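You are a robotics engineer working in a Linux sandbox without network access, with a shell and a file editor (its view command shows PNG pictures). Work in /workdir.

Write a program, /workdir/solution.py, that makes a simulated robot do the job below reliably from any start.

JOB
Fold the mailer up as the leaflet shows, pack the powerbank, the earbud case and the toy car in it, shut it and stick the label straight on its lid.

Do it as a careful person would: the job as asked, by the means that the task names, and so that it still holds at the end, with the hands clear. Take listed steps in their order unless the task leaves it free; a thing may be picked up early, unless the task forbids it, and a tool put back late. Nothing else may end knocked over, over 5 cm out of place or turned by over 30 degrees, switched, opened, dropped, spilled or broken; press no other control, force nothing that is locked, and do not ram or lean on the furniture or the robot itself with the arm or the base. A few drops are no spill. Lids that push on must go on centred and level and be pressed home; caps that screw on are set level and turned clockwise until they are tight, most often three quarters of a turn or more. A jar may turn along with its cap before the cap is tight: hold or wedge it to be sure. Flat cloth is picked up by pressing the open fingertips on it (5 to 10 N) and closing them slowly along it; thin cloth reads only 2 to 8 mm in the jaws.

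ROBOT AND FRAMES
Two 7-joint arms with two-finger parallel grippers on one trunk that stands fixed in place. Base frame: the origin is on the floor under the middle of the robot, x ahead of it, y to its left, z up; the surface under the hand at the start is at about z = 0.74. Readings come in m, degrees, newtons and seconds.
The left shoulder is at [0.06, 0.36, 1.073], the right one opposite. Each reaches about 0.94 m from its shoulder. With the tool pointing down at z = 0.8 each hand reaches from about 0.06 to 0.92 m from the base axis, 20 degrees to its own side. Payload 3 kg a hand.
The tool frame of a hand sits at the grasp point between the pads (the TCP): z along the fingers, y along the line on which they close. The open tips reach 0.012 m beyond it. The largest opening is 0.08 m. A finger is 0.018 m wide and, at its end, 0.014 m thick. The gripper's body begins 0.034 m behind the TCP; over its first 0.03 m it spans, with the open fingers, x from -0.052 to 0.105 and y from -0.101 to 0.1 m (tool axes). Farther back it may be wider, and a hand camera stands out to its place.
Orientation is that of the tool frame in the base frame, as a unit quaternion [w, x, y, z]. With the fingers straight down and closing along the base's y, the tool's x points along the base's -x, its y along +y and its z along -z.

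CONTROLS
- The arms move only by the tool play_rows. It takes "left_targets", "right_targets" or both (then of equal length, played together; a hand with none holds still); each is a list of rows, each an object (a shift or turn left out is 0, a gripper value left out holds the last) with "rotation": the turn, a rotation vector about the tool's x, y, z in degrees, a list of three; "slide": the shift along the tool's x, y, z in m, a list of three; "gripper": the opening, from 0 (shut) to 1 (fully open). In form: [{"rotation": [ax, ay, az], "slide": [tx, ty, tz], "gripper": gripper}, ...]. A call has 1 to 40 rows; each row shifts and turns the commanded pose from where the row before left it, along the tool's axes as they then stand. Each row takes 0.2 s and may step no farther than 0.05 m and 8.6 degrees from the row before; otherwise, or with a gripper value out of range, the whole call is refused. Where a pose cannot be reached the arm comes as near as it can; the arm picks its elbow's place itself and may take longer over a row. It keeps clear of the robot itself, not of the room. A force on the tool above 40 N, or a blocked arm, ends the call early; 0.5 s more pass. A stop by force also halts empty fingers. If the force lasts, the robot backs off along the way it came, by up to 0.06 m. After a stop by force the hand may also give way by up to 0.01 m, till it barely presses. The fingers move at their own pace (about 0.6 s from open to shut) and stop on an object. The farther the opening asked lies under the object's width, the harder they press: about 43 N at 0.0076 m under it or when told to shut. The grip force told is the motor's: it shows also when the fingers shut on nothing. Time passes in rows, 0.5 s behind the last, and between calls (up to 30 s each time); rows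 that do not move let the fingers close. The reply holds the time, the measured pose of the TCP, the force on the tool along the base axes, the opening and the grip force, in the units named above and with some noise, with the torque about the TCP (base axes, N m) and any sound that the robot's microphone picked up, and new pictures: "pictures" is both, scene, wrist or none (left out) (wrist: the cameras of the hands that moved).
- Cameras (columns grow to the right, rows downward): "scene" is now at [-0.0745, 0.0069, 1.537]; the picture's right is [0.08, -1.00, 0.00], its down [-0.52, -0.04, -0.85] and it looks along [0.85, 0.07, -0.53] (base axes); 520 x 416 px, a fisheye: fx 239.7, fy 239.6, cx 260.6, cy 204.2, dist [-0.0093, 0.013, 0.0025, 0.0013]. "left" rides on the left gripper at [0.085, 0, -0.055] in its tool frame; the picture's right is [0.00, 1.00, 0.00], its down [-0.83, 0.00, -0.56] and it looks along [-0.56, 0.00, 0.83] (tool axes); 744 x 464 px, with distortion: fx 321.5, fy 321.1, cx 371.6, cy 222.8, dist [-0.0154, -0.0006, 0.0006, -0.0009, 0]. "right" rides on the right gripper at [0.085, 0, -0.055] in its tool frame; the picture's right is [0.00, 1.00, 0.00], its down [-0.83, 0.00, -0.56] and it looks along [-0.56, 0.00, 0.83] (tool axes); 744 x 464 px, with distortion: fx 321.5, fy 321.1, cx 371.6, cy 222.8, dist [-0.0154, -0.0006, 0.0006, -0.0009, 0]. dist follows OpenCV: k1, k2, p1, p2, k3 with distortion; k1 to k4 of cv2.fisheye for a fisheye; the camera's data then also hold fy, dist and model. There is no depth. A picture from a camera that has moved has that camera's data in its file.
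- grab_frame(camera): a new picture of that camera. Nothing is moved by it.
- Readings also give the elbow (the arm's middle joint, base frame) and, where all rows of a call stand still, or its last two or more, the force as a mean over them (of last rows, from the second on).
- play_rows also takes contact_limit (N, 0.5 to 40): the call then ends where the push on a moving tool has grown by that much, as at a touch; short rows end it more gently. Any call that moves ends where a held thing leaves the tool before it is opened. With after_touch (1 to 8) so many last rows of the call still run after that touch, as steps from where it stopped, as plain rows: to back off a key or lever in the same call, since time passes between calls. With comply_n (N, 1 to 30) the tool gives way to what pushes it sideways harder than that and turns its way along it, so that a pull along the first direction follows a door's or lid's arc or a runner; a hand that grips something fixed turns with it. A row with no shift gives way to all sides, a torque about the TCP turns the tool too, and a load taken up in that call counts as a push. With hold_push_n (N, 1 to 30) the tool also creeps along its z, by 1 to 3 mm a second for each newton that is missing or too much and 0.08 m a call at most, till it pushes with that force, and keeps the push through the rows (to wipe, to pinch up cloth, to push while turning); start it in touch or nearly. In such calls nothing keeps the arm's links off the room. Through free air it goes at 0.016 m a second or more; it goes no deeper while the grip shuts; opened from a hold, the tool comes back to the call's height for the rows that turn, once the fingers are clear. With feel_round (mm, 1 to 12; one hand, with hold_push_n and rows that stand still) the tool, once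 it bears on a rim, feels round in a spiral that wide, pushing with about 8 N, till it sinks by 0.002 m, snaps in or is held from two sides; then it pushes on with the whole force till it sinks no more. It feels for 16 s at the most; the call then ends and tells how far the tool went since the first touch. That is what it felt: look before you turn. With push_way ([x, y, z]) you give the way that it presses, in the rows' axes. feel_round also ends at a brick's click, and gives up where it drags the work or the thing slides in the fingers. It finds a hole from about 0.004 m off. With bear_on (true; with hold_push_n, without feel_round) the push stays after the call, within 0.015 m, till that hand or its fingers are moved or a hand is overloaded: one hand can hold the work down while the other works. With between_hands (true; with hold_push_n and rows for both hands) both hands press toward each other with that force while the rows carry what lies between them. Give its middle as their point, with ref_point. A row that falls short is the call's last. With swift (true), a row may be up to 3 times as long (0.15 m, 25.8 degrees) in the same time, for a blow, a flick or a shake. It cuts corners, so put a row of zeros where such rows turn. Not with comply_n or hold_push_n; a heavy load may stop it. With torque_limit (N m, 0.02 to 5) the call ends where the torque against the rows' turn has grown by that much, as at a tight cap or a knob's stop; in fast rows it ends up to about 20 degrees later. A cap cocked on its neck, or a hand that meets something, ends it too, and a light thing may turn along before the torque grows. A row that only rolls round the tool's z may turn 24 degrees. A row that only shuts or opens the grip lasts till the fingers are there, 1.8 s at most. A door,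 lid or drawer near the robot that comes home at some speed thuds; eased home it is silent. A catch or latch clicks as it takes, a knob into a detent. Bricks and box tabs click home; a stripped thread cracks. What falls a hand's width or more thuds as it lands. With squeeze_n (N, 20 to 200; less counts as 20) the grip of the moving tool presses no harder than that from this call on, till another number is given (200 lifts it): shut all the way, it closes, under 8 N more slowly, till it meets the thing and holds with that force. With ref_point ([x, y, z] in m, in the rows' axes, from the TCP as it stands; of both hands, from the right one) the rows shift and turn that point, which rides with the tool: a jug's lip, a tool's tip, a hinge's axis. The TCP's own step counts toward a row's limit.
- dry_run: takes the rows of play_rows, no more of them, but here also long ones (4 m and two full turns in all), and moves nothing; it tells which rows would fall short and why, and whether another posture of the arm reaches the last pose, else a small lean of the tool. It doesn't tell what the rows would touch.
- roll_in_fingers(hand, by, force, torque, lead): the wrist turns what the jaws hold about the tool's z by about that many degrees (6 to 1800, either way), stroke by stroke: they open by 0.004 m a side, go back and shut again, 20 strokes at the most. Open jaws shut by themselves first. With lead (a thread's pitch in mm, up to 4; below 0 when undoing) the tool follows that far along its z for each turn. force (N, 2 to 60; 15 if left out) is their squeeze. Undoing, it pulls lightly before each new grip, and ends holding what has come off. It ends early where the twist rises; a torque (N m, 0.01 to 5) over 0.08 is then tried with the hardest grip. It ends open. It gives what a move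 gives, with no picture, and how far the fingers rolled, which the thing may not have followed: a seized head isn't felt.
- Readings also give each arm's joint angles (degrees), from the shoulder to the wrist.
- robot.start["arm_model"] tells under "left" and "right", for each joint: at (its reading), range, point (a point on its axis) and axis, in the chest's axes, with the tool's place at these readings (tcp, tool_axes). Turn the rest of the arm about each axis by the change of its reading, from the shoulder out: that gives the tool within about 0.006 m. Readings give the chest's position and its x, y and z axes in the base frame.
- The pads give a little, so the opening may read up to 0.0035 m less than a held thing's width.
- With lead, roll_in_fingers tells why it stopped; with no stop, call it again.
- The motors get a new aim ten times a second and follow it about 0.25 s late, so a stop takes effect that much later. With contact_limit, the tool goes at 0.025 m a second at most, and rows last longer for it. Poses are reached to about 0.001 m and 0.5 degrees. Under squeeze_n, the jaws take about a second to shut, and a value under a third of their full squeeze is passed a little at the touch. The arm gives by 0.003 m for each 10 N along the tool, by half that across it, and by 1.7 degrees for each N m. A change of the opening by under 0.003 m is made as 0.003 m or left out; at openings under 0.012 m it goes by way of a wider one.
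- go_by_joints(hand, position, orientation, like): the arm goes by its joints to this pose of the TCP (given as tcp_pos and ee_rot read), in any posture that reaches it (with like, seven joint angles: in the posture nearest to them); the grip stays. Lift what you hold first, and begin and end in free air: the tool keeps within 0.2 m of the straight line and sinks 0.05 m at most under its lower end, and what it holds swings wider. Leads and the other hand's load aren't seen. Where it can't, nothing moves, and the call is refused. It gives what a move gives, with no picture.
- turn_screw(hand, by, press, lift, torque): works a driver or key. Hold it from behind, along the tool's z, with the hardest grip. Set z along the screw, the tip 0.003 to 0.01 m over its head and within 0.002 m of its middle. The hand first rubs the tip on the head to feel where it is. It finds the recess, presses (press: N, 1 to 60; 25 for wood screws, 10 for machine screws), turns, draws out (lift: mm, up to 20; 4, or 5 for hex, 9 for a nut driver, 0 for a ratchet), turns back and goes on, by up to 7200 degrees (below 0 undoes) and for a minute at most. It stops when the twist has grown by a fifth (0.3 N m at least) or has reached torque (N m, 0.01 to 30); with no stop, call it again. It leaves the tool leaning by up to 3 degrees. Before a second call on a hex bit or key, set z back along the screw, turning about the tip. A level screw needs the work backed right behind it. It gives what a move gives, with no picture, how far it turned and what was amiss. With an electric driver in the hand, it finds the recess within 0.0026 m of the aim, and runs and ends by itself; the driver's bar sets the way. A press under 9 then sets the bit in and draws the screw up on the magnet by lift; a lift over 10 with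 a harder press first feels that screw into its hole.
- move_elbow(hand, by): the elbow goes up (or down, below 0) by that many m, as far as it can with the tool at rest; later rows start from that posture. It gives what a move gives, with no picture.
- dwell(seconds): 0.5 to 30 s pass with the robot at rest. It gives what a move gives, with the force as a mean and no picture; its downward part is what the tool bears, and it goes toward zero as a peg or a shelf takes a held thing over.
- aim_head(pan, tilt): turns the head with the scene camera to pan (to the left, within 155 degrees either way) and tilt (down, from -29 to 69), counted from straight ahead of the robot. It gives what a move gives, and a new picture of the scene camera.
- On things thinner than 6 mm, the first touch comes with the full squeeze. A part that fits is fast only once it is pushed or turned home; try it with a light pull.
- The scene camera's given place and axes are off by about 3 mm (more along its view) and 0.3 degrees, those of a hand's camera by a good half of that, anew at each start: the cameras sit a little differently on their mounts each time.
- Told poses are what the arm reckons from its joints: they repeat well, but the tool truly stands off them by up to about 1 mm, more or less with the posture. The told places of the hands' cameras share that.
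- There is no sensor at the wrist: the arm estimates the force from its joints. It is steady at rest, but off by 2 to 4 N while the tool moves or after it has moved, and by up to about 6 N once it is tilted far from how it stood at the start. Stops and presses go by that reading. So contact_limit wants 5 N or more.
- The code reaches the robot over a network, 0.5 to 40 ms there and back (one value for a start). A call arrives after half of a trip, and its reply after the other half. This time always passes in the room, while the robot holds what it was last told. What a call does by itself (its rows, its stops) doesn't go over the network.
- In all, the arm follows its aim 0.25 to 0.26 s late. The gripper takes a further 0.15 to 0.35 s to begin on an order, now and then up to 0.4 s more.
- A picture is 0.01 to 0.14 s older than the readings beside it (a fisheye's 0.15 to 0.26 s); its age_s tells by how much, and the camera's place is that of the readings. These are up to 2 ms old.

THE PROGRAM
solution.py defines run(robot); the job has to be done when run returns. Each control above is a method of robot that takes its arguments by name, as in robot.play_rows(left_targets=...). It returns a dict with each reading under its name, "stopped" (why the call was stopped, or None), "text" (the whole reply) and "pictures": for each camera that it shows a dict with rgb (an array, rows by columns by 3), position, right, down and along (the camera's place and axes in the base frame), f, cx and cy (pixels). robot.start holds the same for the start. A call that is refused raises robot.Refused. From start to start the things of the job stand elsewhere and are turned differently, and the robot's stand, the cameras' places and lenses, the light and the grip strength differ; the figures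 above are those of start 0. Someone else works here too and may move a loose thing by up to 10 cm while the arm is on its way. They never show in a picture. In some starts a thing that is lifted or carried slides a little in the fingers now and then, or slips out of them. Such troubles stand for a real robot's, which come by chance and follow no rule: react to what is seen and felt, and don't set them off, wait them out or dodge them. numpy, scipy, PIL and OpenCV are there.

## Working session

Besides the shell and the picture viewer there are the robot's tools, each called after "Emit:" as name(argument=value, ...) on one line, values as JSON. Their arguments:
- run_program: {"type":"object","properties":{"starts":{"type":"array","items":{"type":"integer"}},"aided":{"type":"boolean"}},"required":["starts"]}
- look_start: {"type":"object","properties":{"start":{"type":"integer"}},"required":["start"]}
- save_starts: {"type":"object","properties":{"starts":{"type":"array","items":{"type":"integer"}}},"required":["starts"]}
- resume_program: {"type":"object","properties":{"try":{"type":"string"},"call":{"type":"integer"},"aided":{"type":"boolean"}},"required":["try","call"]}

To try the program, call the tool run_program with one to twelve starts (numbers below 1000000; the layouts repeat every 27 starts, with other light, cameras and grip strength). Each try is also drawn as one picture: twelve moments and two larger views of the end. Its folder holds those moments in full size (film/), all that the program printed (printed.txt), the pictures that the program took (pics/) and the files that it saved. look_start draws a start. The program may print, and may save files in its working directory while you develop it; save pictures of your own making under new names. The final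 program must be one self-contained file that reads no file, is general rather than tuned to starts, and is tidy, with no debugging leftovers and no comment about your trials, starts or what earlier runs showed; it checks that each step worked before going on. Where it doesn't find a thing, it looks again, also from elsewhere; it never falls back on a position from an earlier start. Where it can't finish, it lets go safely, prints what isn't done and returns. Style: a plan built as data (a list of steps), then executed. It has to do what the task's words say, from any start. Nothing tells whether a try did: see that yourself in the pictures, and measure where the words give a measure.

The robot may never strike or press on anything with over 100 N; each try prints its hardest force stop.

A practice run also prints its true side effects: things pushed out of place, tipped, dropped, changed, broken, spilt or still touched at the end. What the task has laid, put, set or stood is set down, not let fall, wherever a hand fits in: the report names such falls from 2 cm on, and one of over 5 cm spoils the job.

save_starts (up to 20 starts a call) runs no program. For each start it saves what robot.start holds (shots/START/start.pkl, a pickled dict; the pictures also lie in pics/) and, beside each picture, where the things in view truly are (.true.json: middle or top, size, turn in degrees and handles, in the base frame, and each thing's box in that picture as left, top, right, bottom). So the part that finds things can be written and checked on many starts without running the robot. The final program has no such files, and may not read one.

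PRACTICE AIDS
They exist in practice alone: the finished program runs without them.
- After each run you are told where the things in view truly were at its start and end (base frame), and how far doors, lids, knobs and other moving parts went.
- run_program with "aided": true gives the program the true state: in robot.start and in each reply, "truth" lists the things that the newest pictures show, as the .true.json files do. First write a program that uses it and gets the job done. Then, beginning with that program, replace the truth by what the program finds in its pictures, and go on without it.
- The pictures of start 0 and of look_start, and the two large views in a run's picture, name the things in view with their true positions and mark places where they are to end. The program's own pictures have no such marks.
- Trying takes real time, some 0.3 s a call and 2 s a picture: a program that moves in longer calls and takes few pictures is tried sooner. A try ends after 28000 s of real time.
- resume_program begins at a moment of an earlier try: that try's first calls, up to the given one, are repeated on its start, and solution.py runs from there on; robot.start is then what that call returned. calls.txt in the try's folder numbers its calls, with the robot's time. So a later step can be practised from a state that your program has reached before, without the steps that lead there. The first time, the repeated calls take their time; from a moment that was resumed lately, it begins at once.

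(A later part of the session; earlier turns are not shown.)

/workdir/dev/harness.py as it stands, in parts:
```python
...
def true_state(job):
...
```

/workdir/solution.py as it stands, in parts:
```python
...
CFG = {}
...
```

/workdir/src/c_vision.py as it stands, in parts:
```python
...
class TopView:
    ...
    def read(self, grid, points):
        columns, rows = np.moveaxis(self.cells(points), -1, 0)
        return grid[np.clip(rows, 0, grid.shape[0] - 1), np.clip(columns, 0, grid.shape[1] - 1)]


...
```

```bash
cd /workdir && cat src/g_pack.py src/h_shut.py src/i_label.py src/j_plan.py; cat dev/harness.py build tr logs sheet
```

```text
# ------------------------------------------------------------------------------------------- packing

def is_packed(job, thing):
    """Whether the left hand's camera sees the thing inside the folded box."""
    view = TopView(job.eyes.picture('left'), job.box.p, (200, 250), 2, CARD + thing.size[2])
    inside = view.painted([job.box.outer(rectangle(-93, 93, -57, 57))])
    area = (view.masks[thing.colour] & inside).sum() * view.cell ** 2
    return job.angles['left inner wall'] > 60 and area > 0.4 * thing.size[0] * thing.size[1]


def pack(job, thing, u):
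    """Bring a thing in from the side, below the open lid, and set it down as deep as the hand fits."""
    job.hand(RIGHT).go(tool((300, 0, 250), 80))
    hand = job.hand(LEFT)
    hand.go(tool((290, -15, max(hand.aim.p[2], CARRY))))
    lowest = 23.5 if thing is POWERBANK else 25.5
    carry(job, thing, job.box, [(290, -15, CARRY), (-u, -15, CARRY), (-u, 1, 90), (-u, 1, 45), (-u, 1, lowest)])
    hand.go(tool((-u, -15, 200), pitch=12, gap=OPEN))
    if not is_packed(job, thing):
        job.things[thing] = job.find(thing)
        raise Trouble(f'the {thing.name} is not in the box')


# ---------------------------------------------------------------------------------- shutting the lid

LID_CREASE = np.array([0, 60, 63 + MID])
FLAP_CREASE = LID_CREASE + 114.5 * Z


def crease_flap(job):
    """Pinch the tuck flap from the side and turn it forward."""
    def on_flap(angle, gap=0, out=0):
        pose = tool(FLAP_CREASE + (78 + out, 0, 42 + 0.3 * out), -90, 84, at=(0, 0, 0), gap=gap)
        pose = pose.turned(FLAP_CREASE, X, angle).moved(-Z * ramp(angle, 0, 10, 0, 1.2))
        return pose.turned(LID_CREASE, X, job.lid_tilt + ramp(angle, 0, 15, 0, 9))

    hand = job.hand(RIGHT)
    hand.go(tool((250, 0, 220), 0, 20), on_flap(0, 50, 50))
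    hand.go(on_flap(0, 50), pace=20)
    hand.pinch()
    hand.follow(on_flap, sweep(4, 92, 4))
    hand.follow(on_flap, sweep(92, 47, 5))
    hand.grip(24)
    hand.go(on_flap(45, 24, 50), tool((250, 0, 220), 0, 20))


def on_wing(angle, height, reach):
    """A point on the outer face of a wing of the upright lid."""
    along, outward = np.array([cosd(angle), -sind(angle), 0]), np.array([sind(angle), cosd(angle), 0])
    return LID_CREASE + (92, -0.5, height) + reach * along + MID * outward


def crease_wing(job, side):
    """Curl a wing forward with one finger while the other backs the lid; the other hand holds the box."""
    def curling(angle, out=0, lid_yields=0):
        edge = ramp(angle, 85, 95, FINGER, 0)
        point = on_wing(angle, 78, 36 + edge)
        gap = LID_CREASE[1] - point[1] + ramp(angle, 90, 115, 17.5, 2.5) if angle > 90 else 54
        forward = np.interp(angle, [0, 20, 50, 95], [0, lid_yields, lid_yields, 0])
        return tool(point + (out, -forward, 0), -90, 75, at=(9, -gap / 2 - edge, TIP), gap=gap)

    def on_side_wall(w):
        return tool((100, -38 - 0.15 * (w - 44), w), pitch=-12, at=(0, 0, 0), gap=34)

    hand, holder = job.hands(side)
    away = tool((230, -60, 150), gap=34)
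    holder.go(away, on_side_wall(110), on_side_wall(75))
    holder.go(on_side_wall(44), pace=10)
    holder.pinch(5, 14)
    hand.go(tool((260, 20, 220), 0, 20), tool((240, 90, 200), -45, 30), curling(-20, 50), curling(-20))
    hand.follow(partial(curling, lid_yields=10), sweep(-10, 104, 5))
    hand.go(*map(curling, sweep(96, 32, 8)), curling(25, 50), tool((250, 30, 200), -15, 30))
    holder.grip(34)
    holder.go(on_side_wall(100), away)


def tuck_wings(job):
    """Squeeze both wings in and bring the lid half down, until they are caught between the side walls."""
    def on_lid(wing, lid=0, back=0, gap=52):
        point = on_wing(wing, 80, 36)
        pose = tool(point, -90, 90, at=(0, -gap / 2, TIP + back), gap=gap)
        return pose.turned(point, Z, 18).turned(point, X, 53).turned(LID_CREASE, X, lid)

    def both(poses):
        together(hands, [poses, poses])

    hands = job.hands(RIGHT)
    away = tool((240, 40, 190), -15, 30)
    both([away, on_lid(30, back=50, gap=62)])
    both([on_lid(30, back=back, gap=62) for back in (30, 10, 0)])
    both([on_lid(wing, gap=62) for wing in sweep(34, 98, 4.3)])
    both([on_lid(98)])
    both([on_lid(98, lid) for lid in sweep(2, 50, 2.3)])
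    both([on_lid(wing, 50) for wing in sweep(95, 78, 3.5)])
    both([on_lid(78, 50, back, 75) for back in (0, 3, 6, 10, 20, 40, 60, 80)])
    both([on_lid(78, 50, 100).moved(40 * Z), away])


def shut_lid(job):
    """Bend the flap in between two fingers, lead it behind the front wall and press the lid home."""
    def ray(angle):
        return np.array([0, -sind(angle), cosd(angle)])

    def on_lid(lid):
        return crease + 80 * ray(lid) + MID * ray(lid - 90)

    def pressing(lid, pitch=0, gap=60):
        return tool(on_lid(lid), 90, 0, pitch, (0, -gap / 2, TIP), gap)

    def bending(lid, flap):
        span = crease + 114.5 * ray(lid) + 33 * ray(lid + flap) + MID * ray(lid + flap - 90) - on_lid(lid)
        return pressing(lid, np.degrees(np.arctan2(span[2], -span[1])), np.linalg.norm(span))

    def behind_box(v, back=0):
        point = np.array([64, v, 56])
        return tool(point, -90, 76, at=(9, -FINGER, TIP + back), gap=0).turned(point, Z, -20)

    hand, backstop = job.hands(RIGHT)
    crease = np.array([-15, 59, 63 + MID])
    backstop.go(tool((240, 60, 150), -45, 30, gap=0), behind_box(80, 60), behind_box(70))
    backstop.go(behind_box(61.5), pace=3)
    hand.go(bending(35, 50).moved(70 * Z), bending(35, 50).moved(10 * Z))
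    hand.follow(lambda lid: bending(lid, 50), sweep(35, 50, 3), pace=5)
    hand.follow(partial(bending, 50), sweep(52, 111, 2.9))
    hand.follow(lambda lid: bending(lid, ramp(lid, 64, 70, 111, 108)), sweep(51, 70, 1))
    hand.follow(lambda t: bending(70 + 6 * t, 108 - 40 * t), sweep(0.1, 1, 0.1))
    backstop.go(behind_box(70), behind_box(80, 80), tool((240, 60, 150), -45, 30))
    hand.follow(pressing, (80, 88, 91), pace=1.5)
    hand.go(pressing(93), pace=1)
    hand.follow(pressing, sweep(90, 72, 2))
    hand.rise(60)


# ----------------------------------------------------------------------------------------- labelling

LID_TOP = 63.4
LABEL_PLACE = 1                                       # v of the label's middle on the lid
PEELING_POSTURES = ((96, -72, -115, 141, -141, 24, -32), (114, 74, -65, 155, 149, 32, 28), (50, 22, 0, 130, -100, 35, 52))
LAYING_POSTURE = (50, 22, 0, 130, -100, 35, 52)


def at_label(v, w, gap=0, roll=90):
    """Jaws that point ahead and down, one above the other."""
    return tool((0, v, w), roll, pitch=-45, gap=gap)


def on_label(u, v, height):
    """Shut fingers that come down on the lid from behind and outside."""
    point = np.array([u, v, LID_TOP + height])
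    return tool(point, 90, 30, at=(9, 0, TIP), gap=0).turned(point, Z, 40)


def see_label(job):
    """Measure the label on the feeder from close above."""
    for _ in range(3):
        hand = job.hand(RIGHT, on_table(*job.label.p[:2]))
        hand.go(tool((0, 30, 260), gap=OPEN), tool((0, 30, 170), pitch=10))
        picture = job.eyes.picture('right')
        seen = find_block(picture, LABEL, FEEDER_TOP, middle=job.label.p, half=(170, 170), cell=1)
        seen = seen and refine_label(picture, seen.moved(FEEDER_TOP * Z))
        job.label = on_table(*seen.p[:2], seen.yaw) if seen else job.find(LABEL, FEEDER_TOP)
        if seen:
            return
    raise Trouble('the label is not to be seen on the feeder')


def face_feeder(hand):
    """Put the arm in a posture from which it reaches the label. Gives the roll of the jaws that goes with it."""
    for posture, roll in product(PEELING_POSTURES, (90, -90)):
        with suppress(Trouble):
            hand.swing(at_label(-50, 170, roll=roll), posture)
            if hand.can_reach([at_label(v, w, roll=roll) for v, w in ((-55, 78), (-28, 78), (-22, 110), (0, 190))]):
                return roll
    raise Trouble('the feeder is out of reach')


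def peel_label(job):
    """Pinch the end of the label that juts out of the feeder and lift it off."""
    see_label(job)
    hand = job.hand(RIGHT, job.label)
    grip = partial(at_label, roll=face_feeder(hand))
    hand.go(grip(-55, 78, 30), pace=20)
    hand.go(grip(-28, 78, 30), pace=5)
    hand.go(grip(-26, 81, 16), grip(-26, 81, 16), grip(-25, 84, 16))
    hand.grip(0)
    hand.go(grip(-24, 92), grip(-20, 110), pace=3)
    hand.go(grip(0, 190), pace=12)


def lay_label(job):
    """Check how the label hangs, touch its far edge down on the lid and roll it on toward the fingers."""
    def rolled(slope):
        far_edge = np.array([0, LABEL_PLACE + 43, LID_TOP + 1.1])
        reach = free - 2.3 * ((48 - slope) / 38) ** 2
        return straight.moved(far_edge + reach * np.array([0, -cosd(slope), sind(slope)]) - tips)

    hand, helper = job.hands(RIGHT)
    roll = 90 if hand.aim.R[2, 1] < 0 else -90
    job.measure(job.angles, [], cameras=('left',))
    helper.go(on_label(120, 110, 90).opened(OPEN))
    hand.swing(at_label(-10, 200, roll=roll), LAYING_POSTURE[:6] + (LAYING_POSTURE[6] + roll - 90,))
    hand.go(at_label(-10, 150, roll=roll), pace=12)
    tips = np.array([0, -10, 150])
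    label = Pose(tips + 27 * Y).turned(tips, X, -50)
    label = refine_label(job.eyes.picture('left'), job.box * label, (16, 8, 4, 3), hanging=True)
    if not label:
        raise Trouble('the label is not in the fingers')
    label = job.box.inverse() * label
    free = 43 - label.inner(tips)[1]
    straight = hand.aim.turned(tips, label.R[:, 2], np.degrees(np.arcsin(label.R[0, 1])))
    straight = straight.moved(X * label.inner(tips)[0])
    hand.go(rolled(48).moved(12 * Z), pace=8)
    hand.follow(rolled, sweep(48, 9, 3), pace=3)
    helper.go(on_label(60, 70, 50), on_label(18, LABEL_PLACE + 30, 8), pace=15)
    helper.go(on_label(18, LABEL_PLACE + 30, -3.5), pace=1.2)
    hand.go(*[rolled(9).moved(gap / 2 * np.array([0, cosd(45), sind(45)])).opened(gap) for gap in (8, 14, 20, 20, 20)])
    start = hand.aim
    hand.go(start.moved((0, -7, 3)), start.moved((0, -37, 6)), pace=2)
    hand.go(start.moved((0, -47, 34)), start.moved((120, -40, 110)), pace=20)
    helper.rise(20, pace=5)


def press_label(job):
    """Press the label on along its whole length."""
    hand = job.hand(LEFT)
    for v in (30, 0, -30):
        def over(height):
            return tool((0, LABEL_PLACE + v, LID_TOP + height), gap=20)

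        hand.go(over(25))
        hand.go(over(5), pace=6)
        hand.go(over(-4.5), pace=1.2)
        hand.go(over(25), pace=6)


def check_label(job):
    for camera in SIDE.values():
        picture = job.eyes.picture(camera)
        label = refine_label(picture, job.box * Pose((0, LABEL_PLACE, LID_TOP)), (12, 6, 3))
        if label and abs(wrap(label.yaw - job.box.yaw)) < 5:
            return
    raise Trouble('the label does not lie flat and straight on the lid')


# ------------------------------------------------------------------------------------------ the plan

# `creases` gives, for each crease that a step moves, the least, usual and greatest angle that it may leave.
Step = namedtuple('Step', 'name action creases', defaults=(None,))


def ears_in(side):
    return {f'{SIDE[side]} {end} ear': (78, 88, 125) for end in END.values()}


def side_locked(side):
    return {f'{SIDE[side]} outer wall': (84, 90, 96), f'{SIDE[side]} wall top': (0, 80, 180),
            f'{SIDE[side]} inner wall': (60, 99, 140), 'front wall': (78, 88, 98), 'back wall': (78, 89, 98)}


PLAN = [
    Step('survey the table', survey),
    Step('clear the work area', clear_work_area),
    Step('lay the blank square at the edge', square_blank),
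    Step('lift the front wall', lift_front_wall, {'front wall': (12, 26, 120)}),
    Step('crease the front wall', crease_front_wall, {'front wall': (52, 71, 120)}),
    Step('make room behind the blank', lambda job: slide_box(job, job.room.for_back_fold), {}),
    Step('start the back crease', start_back_crease, {'back wall': (8, 16, 120)}),
    Step('crease the back wall', crease_back_wall, {'back wall': (48, 66, 120)}),
    Step('make room beside the box', lambda job: slide_box(job, job.room.for_work), {}),
    Step('fold the right ears in', partial(crease_ears, side=RIGHT), ears_in(RIGHT)),
    Step('fold the left ears in', partial(crease_ears, side=LEFT), ears_in(LEFT)),
    Step('crease the right wall', partial(crease_side_wall, side=RIGHT), {'right outer wall': (22, 40, 96)}),
    Step('roll the right wall over', partial(lock_first_side, side=RIGHT), side_locked(RIGHT)),
    Step('roll the left wall over', partial(lock_second_side, side=LEFT), side_locked(LEFT)),
    Step('pack the powerbank', partial(pack, thing=POWERBANK, u=4), {}),
    Step('pack the earbud case', partial(pack, thing=EARBUD_CASE, u=-42), {}),
    Step('pack the toy car', partial(pack, thing=TOY_CAR, u=46), {}),
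    Step('crease the tuck flap', crease_flap, {'tuck flap': (30, 46, 100)}),
    Step('crease the right wing', partial(crease_wing, side=RIGHT), {'right lid wing': (34, 50, 100)}),
    Step('crease the left wing', partial(crease_wing, side=LEFT), {'left lid wing': (34, 50, 100)}),
    Step('tuck the wings in', tuck_wings,
         {'lid': (20, 40, 96), 'right lid wing': (75, 85, 110), 'left lid wing': (75, 85, 110)}),
    Step('shut the lid', shut_lid, {'lid': (85, 91, 98), 'tuck flap': (70, 88, 120)}),
    Step('peel the label off', peel_label),
    Step('lay the label on the lid', lay_label, {}),
    Step('press the label on', press_label, {'lid': (85, 91, 98)}),
    Step('check the label', check_label),
]


def perform(job, step):
    """Do one step and check in pictures that the creases stand as they should."""
    step.action(job)
    if step.creases is not None:
        job.look({name: usual for name, (_, usual, _) in step.creases.items()})
        for name, (least, _, greatest) in step.creases.items():
            if not least <= job.angles[name] <= greatest:
                raise Trouble(f'the {name} stands at {job.angles[name]:.0f} degrees')


def run(robot):
    job = Job(robot)
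    for step in PLAN:
        perform(job, step)


# ============ dev harness
import pickle, base64, time, traceback, zlib
np.set_printoptions(precision=1, suppress=True, linewidth=200)
def log(*a):
    with open('log.txt', 'a') as f: print(*a, file=f)
SKIP = ('stops so far', 'clock', 'left_', 'right_', 'left joints', 'right joints', 'chest', 'head pan')
class Spy:
    def __init__(s, r): s.r, s.Refused, s.start, s.n, s.peak, s.trace = r, r.Refused, r.start, CFG.get('call', 0), 0, []
    def __getattr__(s, name):
        def call(**k):
            s.n += 1
            try: out = getattr(s.r, name)(**k)
            except s.Refused as e: log('  ! refused', s.n, name, str(e)[:300]); raise
            if name != 'grab_frame':
                e = [l[:330] for l in out['text'].split('\n') if l.strip() and not l.startswith(SKIP)]
                if e and name != 'go_by_joints' or out.get('stopped'): log('  !', s.n, name, e)
            if 'left_tcp_pos' in out:
                s.trace.append((s.n, STEP[0], {'call': (name, k), **{k: v for k, v in out.items() if k not in ('pictures', 'truth', 'text')}}))
                if CFG.get('film') and name == 'play_rows':
                    for c in CFG['film'].split(): s.r.grab_frame(camera=c); s.n += 1
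            elif 'truth' in out and out['truth']: TRUTH.update({t['name']: t for t in out['truth']})
            return out
        return call
STEP, TRUTH, DATA = [''], {}, []
ab = lambda n: ''.join(w[0] for w in n.split()).upper()
def show(box, angles):
    return '(%.1f %.1f %.1f) ' % (*box.p[:2], box.yaw) + ' '.join('%s=%.0f' % (ab(n), a) for n, a in angles.items() if abs(a) > 1.5)
def true_state(job):
    box, angles = job.box, dict(job.angles)
    if 'mailer' in TRUTH:
        t = TRUTH['mailer']
        box = on_table(*np.array(t['centre'][:2]) * 1000, t['yaw']) * Pose((0, -59 * (1 - cosd(t['tilt'])), 0))
        angles['base'] = t['tilt']
    angles.update({n[7:]: t['now'] for n, t in TRUTH.items() if n.startswith('mailer ') and 'now' in t})
    for end, e in ((FRONT, 'front'), (BACK, 'back')):
        for side, s in SIDE.items():
            t = TRUTH.get(f'mailer {s} {e} ear')
            if t and f'mailer {e} wall' not in TRUTH:
                up = box.R.T @ t['axis'] * -side * end
                a = np.degrees(np.arctan2(up[2], up[1] * end)) + end * angles.get('base', 0)
                angles[f'{e} wall'] = a; TRUTH[f'mailer {e} wall'] = {'now': a}
    return box, angles
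_measure, _picture = Job.measure, Eyes.picture
SHOTS = []
def picture(s, camera):
    p = _picture(s, camera); SHOTS.append((camera, s.robot.n, p.data)); return p
Eyes.picture = picture
def measure(job, *a, **k):
    TRUTH.clear(); SHOTS.clear(); before = (job.box.p, job.box.yaw, dict(job.angles)); t0 = time.process_time(); failed = None
    if CFG.get('vision'):
        try: _measure(job, *a, **k)
        except Trouble as e:
            failed = e; log('    vision trouble', e)
        log('    seen', show(job.box, job.angles), '%.1fs' % (time.process_time() - t0), getattr(job, 'note', ''))
    else:
        for c in k.get('cameras', ('left', 'right')): job.eyes.picture(c)
    if TRUTH:
        if 'mailer' not in TRUTH or sum(n.startswith('mailer ') for n in TRUTH) < 16: job.eyes.picture('scene')
        box, angles = true_state(job)
        log('    true', show(box, angles), '' if 'mailer' in TRUTH else 'NO POSE', '?' + ','.join(ab(n) for n in CREASES if 'mailer ' + n not in TRUTH))
        if CFG.get('truth', True): job.box, job.angles = box, {n: angles[n] for n in job.angles}
    DATA.append(dict(step=STEP[0], before=before, args=a, truth=dict(TRUTH), hands={h: (job.arms.measured(h).p, job.arms.measured(h).R, job.arms.reply[h + '_width']) for h in SIDE.values()},
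                     shots=[(c, n, {**d, 'rgb': cv2.imencode('.png', d['rgb'])[1]}) for c, n, d in SHOTS]))
    pickle.dump(DATA[-1], open('look%02d.pkl' % len(DATA), 'wb'))
    if failed and not (TRUTH and CFG.get('truth', True)): raise failed
Job.measure = measure
P2 = lambda f: f and (f.p, f.R)
def state(job):
    return dict(box=P2(job.box), label=P2(job.label), angles=job.angles, things={t.name: P2(f) for t, f in job.things.items()},
                mounts={n: P2(f) for n, f in job.eyes.mounts.items()},
                room=job.room and {k: P2(v) for k, v in vars(job.room).items() if isinstance(v, Pose)})
_init, _perform, _run = Job.__init__, perform, run
def init(job, robot):
    if 'left_tcp_pos' not in robot.start: robot.start = robot.dwell(seconds=0.5)
    _init(job, robot)
    if CFG.get('state'):
        s = pickle.loads(base64.b64decode(CFG['state'])); P = lambda t: t and Pose(*t)
        job.box, job.label = P(s['box']), P(s['label']); job.angles.update(s['angles'])
        job.things = {t: P(s['things'][t.name]) for t in THINGS if t.name in s['things']}
        job.eyes.mounts.update({n: P(f) for n, f in s.get('mounts', {}).items()})
        job.room = Room.__new__(Room); vars(job.room).update({k: P(v) for k, v in (s.get('room') or {}).items()})
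    exec(CFG.get('setup', ''), globals(), {'job': job})
Job.__init__ = init
def perform(job, step):
    r = job.arms.robot; STEP[0] = step.name; k = len(r.trace)
    log('==', step.name, 'call', r.n, 't%.0f' % job.arms.reply['clock'])
    pickle.dump(state(job), open('state%04d.pkl' % r.n, 'wb'))
    try: _perform(job, step)
    except Trouble as e:
        log('  TROUBLE', str(e)[:200], [(f.name, f.lineno) for f in traceback.extract_tb(e.__traceback__)[2:5]],
            *['%s %s J%s' % (h.name[0], h.measured.p, np.round(job.arms.reply[h.name + '_joint angles']).astype(int).tolist()) for h in job.hands(RIGHT, job.box or on_table(480, 0))]); raise
    finally:
        pickle.dump(r.trace, open('trace.pkl', 'wb')); pickle.dump(state(job), open('state%04d.pkl' % r.n, 'wb'))
    if step.action is survey: log('    edge', job.room.edge, *[f.p[:2] for f in (job.room.at_edge, job.room.for_back_fold, job.room.for_work, job.box)], '%.0f' % job.box.yaw)
def run(robot):
    exec(CFG.get('plan', ''), globals())
    try: _run(Spy(robot))
    except Trouble: pass
    except Exception: log(traceback.format_exc())
    log('END')
def steps(a='', b=None):
    i = next(i for i, s in enumerate(PLAN) if s.name.startswith(a)); j = next(i for i, s in enumerate(PLAN) if s.name.startswith(b)) if b else 99
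    return PLAN[i:j + 1]
#!/usr/bin/env python3
"""./build final | ./build [vision=1] [truth=0] [from=RUN:CALL] [plan="PLAN[:]=steps('a','b')"] [setup=code] [film='scene'] [extra=file]"""
import sys,glob,base64
src=''.join(open(f).read() for f in sorted(glob.glob('/workdir/src/*.py')))
if sys.argv[1:]!=['final']:
    cfg=dict(a.split('=',1) for a in sys.argv[1:])
    for k in ('vision','truth','call'):
        if k in cfg: cfg[k]=int(cfg[k])
    if 'from' in cfg:
        run,call=cfg.pop('from').split(':'); d,=glob.glob(f'/workdir/runs/{run}') or glob.glob(f'/workdir/runs/{run}*'); cfg['call']=int(call)
        cfg['state']=base64.b64encode(open(d+'/state%04d.pkl'%int(call),'rb').read()).decode()
    src+='\nCFG = '+repr(cfg)+open('/workdir/dev/harness.py').read()
    if 'extra' in cfg: src+=open(cfg['extra']).read()
compile(src,'s','exec'); open('/workdir/solution.py','w').write(src)
#!/usr/bin/env python3
# ./tr run stepprefix|a-b
import sys,glob,pickle,numpy as np
for d in sorted(glob.glob('/workdir/runs/'+sys.argv[1])):
  print('#',d[14:])
  for n,s,r in pickle.load(open(d+'/trace.pkl','rb')):
    a=sys.argv[2]
    if (int(a.split('-')[0])<=n<=int(a.split('-')[1])) if a[0].isdigit() else s.startswith(a):
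        f=lambda v,k:' '.join(k%x for x in v)
        print(n,*['%s[%s] f[%s] w%.0f'%(h[0].upper(),f(np.array(r[h+'_tcp_pos'])*1000-(0,0,740),'%.1f'),f(r[h+'_ft_force'],'%.0f'),r[h+'_width']*1000)+(' J[%s]'%f(r[h+'_joint angles'],'%.0f') if len(sys.argv)>3 else '') for h in ('left','right')])
#!/bin/bash
# ./logs [lines] [width] : tails of the newest batch (env RUN)
b=${RUN:-$(ls /workdir/runs | tail -1 | cut -d_ -f1)}; date
for d in /workdir/runs/$b*; do echo "#### $(basename $d)"; cat $d/log.txt 2>/dev/null | tail -n ${1:-6} | cut -c1-${2:-330}; cat $d/printed.txt 2>/dev/null | cut -c1-400; done
#!/usr/bin/env python3
# ./sheet cam [n_last] [x0 x1 y0 y1] [scale] [cols] [run]
import sys,glob,cv2,numpy as np,os
a=sys.argv[1:]; d=sorted(glob.glob('/workdir/runs/'+os.environ.get('RUN','')+'*'))[-1]
fs=sorted(glob.glob(d+f'/pics/*_{a[0]}.png'),key=lambda f:int(os.path.basename(f).split('_')[0]))[-int(a[1]):]
x0,x1,y0,y1=map(int,a[2:6]) if len(a)>2 else (0,9999,0,9999); sc=float(a[6]) if len(a)>6 else 1; cols=int(a[7]) if len(a)>7 else 3
ims=[cv2.putText(cv2.resize(cv2.imread(f)[y0:y1,x0:x1],None,fx=sc,fy=sc,interpolation=cv2.INTER_CUBIC),os.path.basename(f),(3,14),0,.5,(0,0,255)) for f in fs]; ims+=[ims[0]*0]*(-len(ims)%cols)
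cv2.imwrite('/workdir/v/a.png',np.vstack([np.hstack(ims[i:i+cols]) for i in range(0,len(ims),cols)]))
```

```bash
cd /workdir && cat dev/ed.py dev/m2.py && python3 - <<'E'
import re
s=open('dev/harness.py').read()
s=s.replace("def true_state(job):\n    box, angles = job.box, dict(job.angles)","def true_state(job, guess=None):\n    box, angles = job.box, dict(guess or job.angles)")
s=s.replace("        box, angles = true_state(job)\n","        box, angles = true_state(job, None if CFG.get('vision') and not failed else a[0])\n")
open('dev/harness.py','w').write(s)
E
RUN=053 ./logs 14 260
```

```text
def sub(path,*pairs):
    p='/workdir/src/'+path if '/' not in path else path; s=open(p).read()
    for a,b in zip(pairs[::2],pairs[1::2]):
        assert s.count(a)>=1,('missing',a); s=s.replace(a,b)
    open(p,'w').write(s)
def cut(path,a,b,new=''):
    p='/workdir/src/'+path if '/' not in path else path; s=open(p).read(); i=s.index(a); j=s.index(b,i+1) if b else len(s)
    open(p,'w').write(s[:i]+new+s[j:])
"""python3 dev/m2.py from|- "step;step" [k=v ...]   (mock run of src/*.py with truth)"""
import sys,time,os,glob,pickle; sys.path.insert(0,'dev')
import mock, mujoco, arm
src=''.join(open(f).read() for f in sorted(glob.glob('src/*.py')))
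exec(compile(src,'solution','exec'))
if 'Eyes' not in globals():
    class Eyes:
        def __init__(s,r): pass
    CREASES=[p[0] for p in mock.panels()[1:]]
ab=lambda n:''.join(w[0] for w in n.split()).upper()
def measure(self,*a):
    T=self.arms.robot.truth(); t=T[0]
    self.box=on_table(*np.array(t['centre'][:2])*1000+ERR[:2],t['yaw']+ERR[2])*Pose((0,-59*(1-cosd(t['tilt'])),0)); self.angles={x['name'][7:]:x['now'] for x in T[1:]}
    print('    >',' '.join('%s=%.0f'%(ab(n),a) for n,a in self.angles.items() if abs(a)>1),np.array(t['centre'][:2])*1000,t['yaw'],t['tilt'])
Job.measure=measure; Hand.twist=0
def foot(r,t0,F):
    d=mujoco.MjData(r.m); P=[]; Q={h:arm.HOME[h].copy() for h in r.bid}; ext=0
    for t,tag,q in r.film:
        if t<t0: continue
        d.qpos[:]=q; mujoco.mj_kinematics(r.m,d)
        for n,(pts,col) in r.shapes.items():
            if n[:2] in('L.','R.'):
                b=r.m.geom(n).bodyid[0]; P.append(F.inner((d.xpos[b]+pts@d.xmat[b].reshape(3,3).T)*1000))
    P=np.vstack(P); FOOT.setdefault(r.tag,[]).append(P)
FOOT={}
kw={a.split('=')[0]:eval(a.split('=',1)[1]) for a in sys.argv[3:]}
view=kw.pop('view',{}); ERR=kw.pop('err',(0,0,0)); ck=kw.pop('ck','')
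os.makedirs('/tmp/ck',exist_ok=True)
if sys.argv[1]=='-':
    r=mock.Mock(**kw); job=Job(r); job.measure(); job.look()
else:
    job=pickle.load(open(f'/tmp/ck/{sys.argv[1]}.pkl','rb')); r=job.arms.robot; job.measure()
t0=r.d.time
for n in sys.argv[2].split(';'):
    name,*args=n.split(','); print('==',n,'%.0f'%r.d.time); r.tag=n.replace(',','')[:24]; t=time.time(); t1=r.d.time; F=job.box
    try: eval(f'{name}(job,{",".join(args)})'); job.measure if 0 else 0; job.look()
    except Trouble as e: print('TROUBLE',e); break
    finally: print('   ',r.report(),'%.0fs'%(time.time()-t))
    foot(r,t1,F); pickle.dump(job,open(f'/tmp/ck/{ck}{r.tag}.pkl','wb'))
pickle.dump(FOOT,open(f'/tmp/ck/{ck}foot.pkl','wb'))
r.strip('v/a.png',**{'t0':t0+3,'n':16,'scale':750,'size':(400,300),**view})
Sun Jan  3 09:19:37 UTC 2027
#### 053_start19
== crease the back wall call 94 t152
    true (540.0 41.0 -92.0) BW=67 FW=71  ?LBE,L,TF,LOW
== make room beside the box call 114 t207
    true (537.0 18.0 -90.0) BW=61 FW=71  ?LBE,L,TF
== fold the right ears in call 124 t222
    true (538.0 18.0 -90.0) BW=56 RBE=88 FW=59 RFE=89  ?LBE,L,TF
== fold the left ears in call 142 t264
    true (539.0 18.0 -90.0) BW=52 RBE=88 LBE=88 FW=56 RFE=89 LFE=89  ?L,TF,LOW
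== crease the right wall call 160 t305
    true (540.0 18.0 -90.0) BW=53 RBE=88 LBE=88 FW=70 RFE=89 LFE=89 ROW=41  ?L,TF,LOW
== roll the right wall over call 177 t347
  ! 193 play_rows ['stopped in row 11 (right hand): the force on the tool passed its limit at 44 N (the readings are from after the stop); the commanded pose is now the measured one']
  TROUBLE stopped in row 11 (right hand): the force on the tool passed its limit at 44 N (the readings are from after the stop); the commanded pose is now the measured one [('lock_first_side', 1062), ('roll_over', 1023), ('follow', 247)] r [78.9  2.1 78. ] J[5
END
#### 053_start22
== survey the table call 0 t0
    edge 264.0 [366.  18.] [477.  42.] [520.  18.] [ 572. -140.] -166
== clear the work area call 3 t2
  ! 37 play_rows ["stopped in row 5 (left hand): the force on the tool changed by as much as was asked; the commanded pose now lies on the row's line, as far along as the tool got"]
    true (574.0 -141.0 -164.0)   ?LBE,ROW,RWT,RIW,LOW,LWT,LIW
== lay the blank square at the edge call 44 t64
    true (428.0 -24.0 -136.0)   ?LBE,RFE,ROW,RWT,RIW,LLW
    true (379.0 19.0 -97.0)   ?FW,RFE,LFE,L,TF
    true (368.0 18.0 -91.0)   ?FW,RFE,LFE,L,TF
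== lift the front wall call 74 t120
    true (371.0 18.0 -91.0)   ?FW,RFE,LFE,L,TF
  TROUBLE the front wall stands at -0 degrees [] r [216.4  87.8 201.8] J[6, -10, 14, 152, 34, 36, -89] l [220.8  80.1 201.6] J[19, -11, -6, 154, 28, 36, -90]
END
#### 053_start26
== survey the table call 0 t0
    edge 268.0 [370.  24.] [447.4 120. ] [510. 210.] [612. 132.] -32
== clear the work area call 3 t3
    true (612.0 125.0 -34.0)   ?RBE,LFE,RLW,ROW,RWT,RIW
== lay the blank square at the edge call 54 t75
  ! 59 play_rows ['stopped in row 16 (left hand): the force on the tool passed its limit at 40 N (the readings are from after the stop); the commanded pose is now the measured one']
  ! 62 play_rows ['stopped in row 9 (left hand): the force on the tool passed its limit at 40 N (the readings are from after the stop); the commanded pose is now the measured one']
  TROUBLE stopped in row 9 (left hand): the force on the tool passed its limit at 40 N (the readings are from after the stop); the commanded pose is now the measured one [('square_blank', 792), ('drag_blank', 779), ('play', 176)] r [ -50.5 -182.9   15. ] J[49,
END
#### 053_start3
    true (521.0 20.0 -89.0) BW=55 RBE=88 FW=59 RFE=89  ?LBE,L,TF,ROW
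== fold the left ears in call 167 t306
    true (521.0 20.0 -90.0) BW=49 RBE=88 LBE=88 FW=58 RFE=89 LFE=89  ?L,TF,RLW,LLW
== crease the right wall call 186 t348
    true (520.0 20.0 -90.0) BW=52 RBE=88 LBE=88 FW=71 RFE=89 LFE=89 ROW=41  ?L,TF,RLW,LOW
== roll the right wall over call 203 t390
  ! 220 play_rows ['stopped in row 15 (right hand): the held thing left the tool; the commanded pose is now the measured one']
  ! 230 play_rows ['heard: click, click']
    true (521.0 21.0 -90.0) BW=87 RBE=88 LBE=86 FW=87 RFE=90 LFE=88 ROW=90 RWT=80 RIW=99  ?RBE,L,LOW,LWT
== roll the left wall over call 238 t471
  ! 249 play_rows ['heard: click, click', 'stopped in row 15 (left hand): the held thing left the tool; the commanded pose is now the measured one']
    true (519.0 21.0 -90.0) BW=87 RBE=88 LBE=86 FW=89 RFE=90 LFE=90 ROW=90 RWT=80 RIW=99 LOW=90 LWT=81  ?BW,RBE,LBE,L,LIW
  TROUBLE the left inner wall stands at 0 degrees [] r [217.4 -23.7 261.5] J[8, -10, 10, 142, 16, 46, -73] l [217.2 -22.9 262.2] J[21, -12, -8, 144, 11, 46, -75]
END
#### 053_start4
== crease the back wall call 116 t192
    true (404.0 16.0 -92.0) BW=67 FW=71  ?RFE,L,TF
== make room beside the box call 137 t248
    true (520.0 18.0 -90.0) BW=57 FW=71  ?RBE,L,TF
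== fold the right ears in call 147 t263
    true (522.0 19.0 -90.0) BW=53 RBE=87 FW=61 RFE=89  ?LBE,L,TF
== fold the left ears in call 165 t305
    true (523.0 18.0 -90.0) BW=49 RBE=87 LBE=88 FW=57 RFE=89 LFE=89  ?L,TF,LLW
== crease the right wall call 184 t348
    true (523.0 18.0 -90.0) BW=53 RBE=87 LBE=88 FW=71 RFE=89 LFE=89 ROW=41  ?L,TF,LOW
== roll the right wall over call 201 t389
  ! 217 play_rows ['stopped in row 10 (right hand): the force on the tool passed its limit at 45 N (the readings are from after the stop); the commanded pose is now the measured one']
  TROUBLE stopped in row 10 (right hand): the force on the tool passed its limit at 45 N (the readings are from after the stop); the commanded pose is now the measured one [('lock_first_side', 1062), ('roll_over', 1023), ('follow', 247)] r [80.6  3.7 81.4] J[5
END
```

```bash
cd /workdir && ./tr 053_start4 "roll the right"; ./tr 053_start3 "roll the right"
```

```text
# 053_start4
202 L[523.1 189.5 99.6] f[1 -2 -0] w0 R[498.9 -201.3 200.8] f[-0 -1 -1] w80
203 L[522.8 189.3 99.7] f[0 -2 0] w0 R[452.1 -12.0 85.7] f[-1 0 -0] w48
204 L[522.9 189.4 99.6] f[0 -2 0] w0 R[457.1 -12.8 53.0] f[-0 -0 -1] w12
205 L[522.9 189.4 99.6] f[0 -2 -0] w0 R[457.0 -12.8 53.1] f[-1 -1 -1] w3
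206 L[522.9 189.4 99.7] f[0 -2 -0] w0 R[466.9 -12.0 53.2] f[-1 -0 0] w3
207 L[564.2 121.5 85.1] f[1 -3 -0] w0 R[466.9 -12.1 53.3] f[-1 -1 1] w3
208 L[522.7 121.8 61.6] f[1 -3 2] w0 R[466.9 -12.2 53.1] f[-1 0 -0] w3
209 L[522.8 121.8 61.7] f[1 -3 2] w0 R[466.9 -12.1 53.2] f[-1 0 0] w40
210 L[522.8 122.0 61.7] f[3 -3 2] w0 R[464.8 -13.2 126.5] f[-1 0 -2] w40
211 L[522.6 122.0 61.6] f[0 -3 5] w0 R[438.2 -244.1 21.4] f[1 -0 -1] w80
212 L[522.6 121.7 61.6] f[1 -3 4] w0 R[438.8 -215.7 25.5] f[0 1 -3] w80
213 L[522.7 121.9 65.1] f[2 -3 -0] w0 R[438.8 -215.4 25.7] f[1 2 -3] w80
214 L[522.5 122.1 59.1] f[2 -3 1] w0 R[438.9 -215.4 25.7] f[1 1 -4] w80
215 L[522.3 122.3 59.0] f[1 -2 -1] w0 R[523.7 -131.1 114.0] f[-0 -1 -1] w80
216 L[522.3 122.2 59.0] f[1 -2 0] w0 R[523.7 -73.7 84.0] f[-1 -1 5] w80
217 L[522.7 123.0 58.5] f[1 -1 -0] w0 R[526.6 -62.6 81.4] f[0 0 3] w59
218 L[522.4 120.9 59.2] f[1 -2 -0] w0 R[526.7 -62.6 81.4] f[-2 -0 5] w59
# 053_start3
204 L[519.2 192.4 99.8] f[-2 -0 -1] w0 R[496.6 -199.3 200.9] f[-2 -1 -0] w80
205 L[519.4 192.6 99.8] f[-2 1 -0] w0 R[449.1 -10.3 85.2] f[0 0 -0] w48
206 L[519.4 192.5 99.7] f[-3 0 0] w0 R[453.9 -10.2 53.0] f[-2 0 -1] w12
207 L[519.4 192.6 99.7] f[-3 0 0] w0 R[454.0 -10.1 51.9] f[-2 0 -1] w3
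208 L[519.5 192.5 99.7] f[-2 0 -0] w0 R[463.0 -10.3 52.2] f[-1 0 -0] w3
209 L[561.8 124.4 85.1] f[-4 2 -1] w0 R[462.9 -10.2 52.3] f[-1 0 -0] w3
210 L[520.2 124.3 62.1] f[-3 3 4] w0 R[462.9 -10.2 51.7] f[-0 0 -1] w3
211 L[520.2 124.3 62.0] f[-3 3 4] w0 R[463.0 -10.1 52.8] f[-1 -0 -1] w40
212 L[520.1 124.3 62.0] f[-2 3 3] w0 R[461.0 -10.8 126.0] f[-1 0 -2] w40
213 L[519.9 124.0 62.0] f[-5 2 3] w0 R[435.2 -241.6 21.7] f[-2 -2 -0] w80
214 L[519.6 123.4 61.8] f[-4 1 2] w0 R[434.4 -212.2 25.5] f[-4 -2 -1] w80
215 L[519.6 124.6 64.9] f[-4 2 -2] w0 R[434.5 -212.3 25.5] f[-4 -2 -1] w80
216 L[519.9 123.9 62.6] f[-6 2 10] w0 R[434.4 -212.3 25.6] f[-4 -2 -1] w80
217 L[519.8 123.7 62.7] f[-4 3 8] w0 R[520.3 -129.4 113.8] f[-1 -2 -1] w80
218 L[519.9 123.1 62.6] f[-4 2 9] w0 R[520.0 -72.2 81.2] f[-0 -2 1] w80
219 L[520.3 123.8 62.6] f[-3 3 8] w0 R[520.8 -71.0 47.4] f[-0 1 0] w36
220 L[520.3 123.7 63.6] f[-4 -1 3] w0 R[520.1 -80.3 42.2] f[-0 -1 -1] w10
221 L[520.1 123.6 62.0] f[-3 1 13] w0 R[520.1 -80.3 42.3] f[-1 -1 -1] w10
222 L[520.1 123.6 61.9] f[-3 1 12] w0 R[520.1 -80.3 42.3] f[-1 -1 -1] w10
223 L[520.1 123.6 61.9] f[-3 1 12] w0 R[520.1 -80.3 42.3] f[-1 -1 -1] w10
224 L[520.1 123.7 61.9] f[-3 1 12] w0 R[520.0 -80.3 42.3] f[-0 -1 -1] w9
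225 L[520.1 123.7 61.9] f[-3 1 12] w0 R[520.0 -80.3 42.2] f[-2 -2 4] w9
226 L[520.1 123.7 62.0] f[-3 1 12] w0 R[520.0 -80.3 42.2] f[-3 -3 8] w9
227 L[520.0 123.7 62.0] f[-3 1 12] w0 R[520.0 -80.2 42.2] f[-5 -4 13] w9
228 L[520.0 123.7 62.0] f[-2 1 12] w0 R[520.0 -80.1 42.2] f[-6 -5 18] w9
229 L[520.0 123.8 62.0] f[-2 1 12] w0 R[520.1 -79.9 42.1] f[-9 -7 23] w9
230 L[519.9 123.8 62.0] f[-2 1 11] w0 R[520.0 -79.9 41.9] f[-10 -7 27] w9
231 L[520.1 123.6 61.8] f[-3 2 12] w0 R[520.2 -80.2 42.0] f[-1 -1 -1] w40
232 L[520.2 123.4 61.7] f[-2 2 12] w0 R[519.8 -80.2 139.7] f[-1 0 -1] w40
233 L[489.2 292.1 140.9] f[-1 1 0] w0 R[520.2 -80.3 140.1] f[-1 0 -1] w40
234 L[494.3 236.7 261.4] f[-2 2 -1] w80 R[495.3 -197.1 262.0] f[-1 0 -0] w80
235 L[494.3 236.8 261.3] f[-3 2 -0] w80 R[495.0 -197.5 261.7] f[-1 -1 0] w80
```

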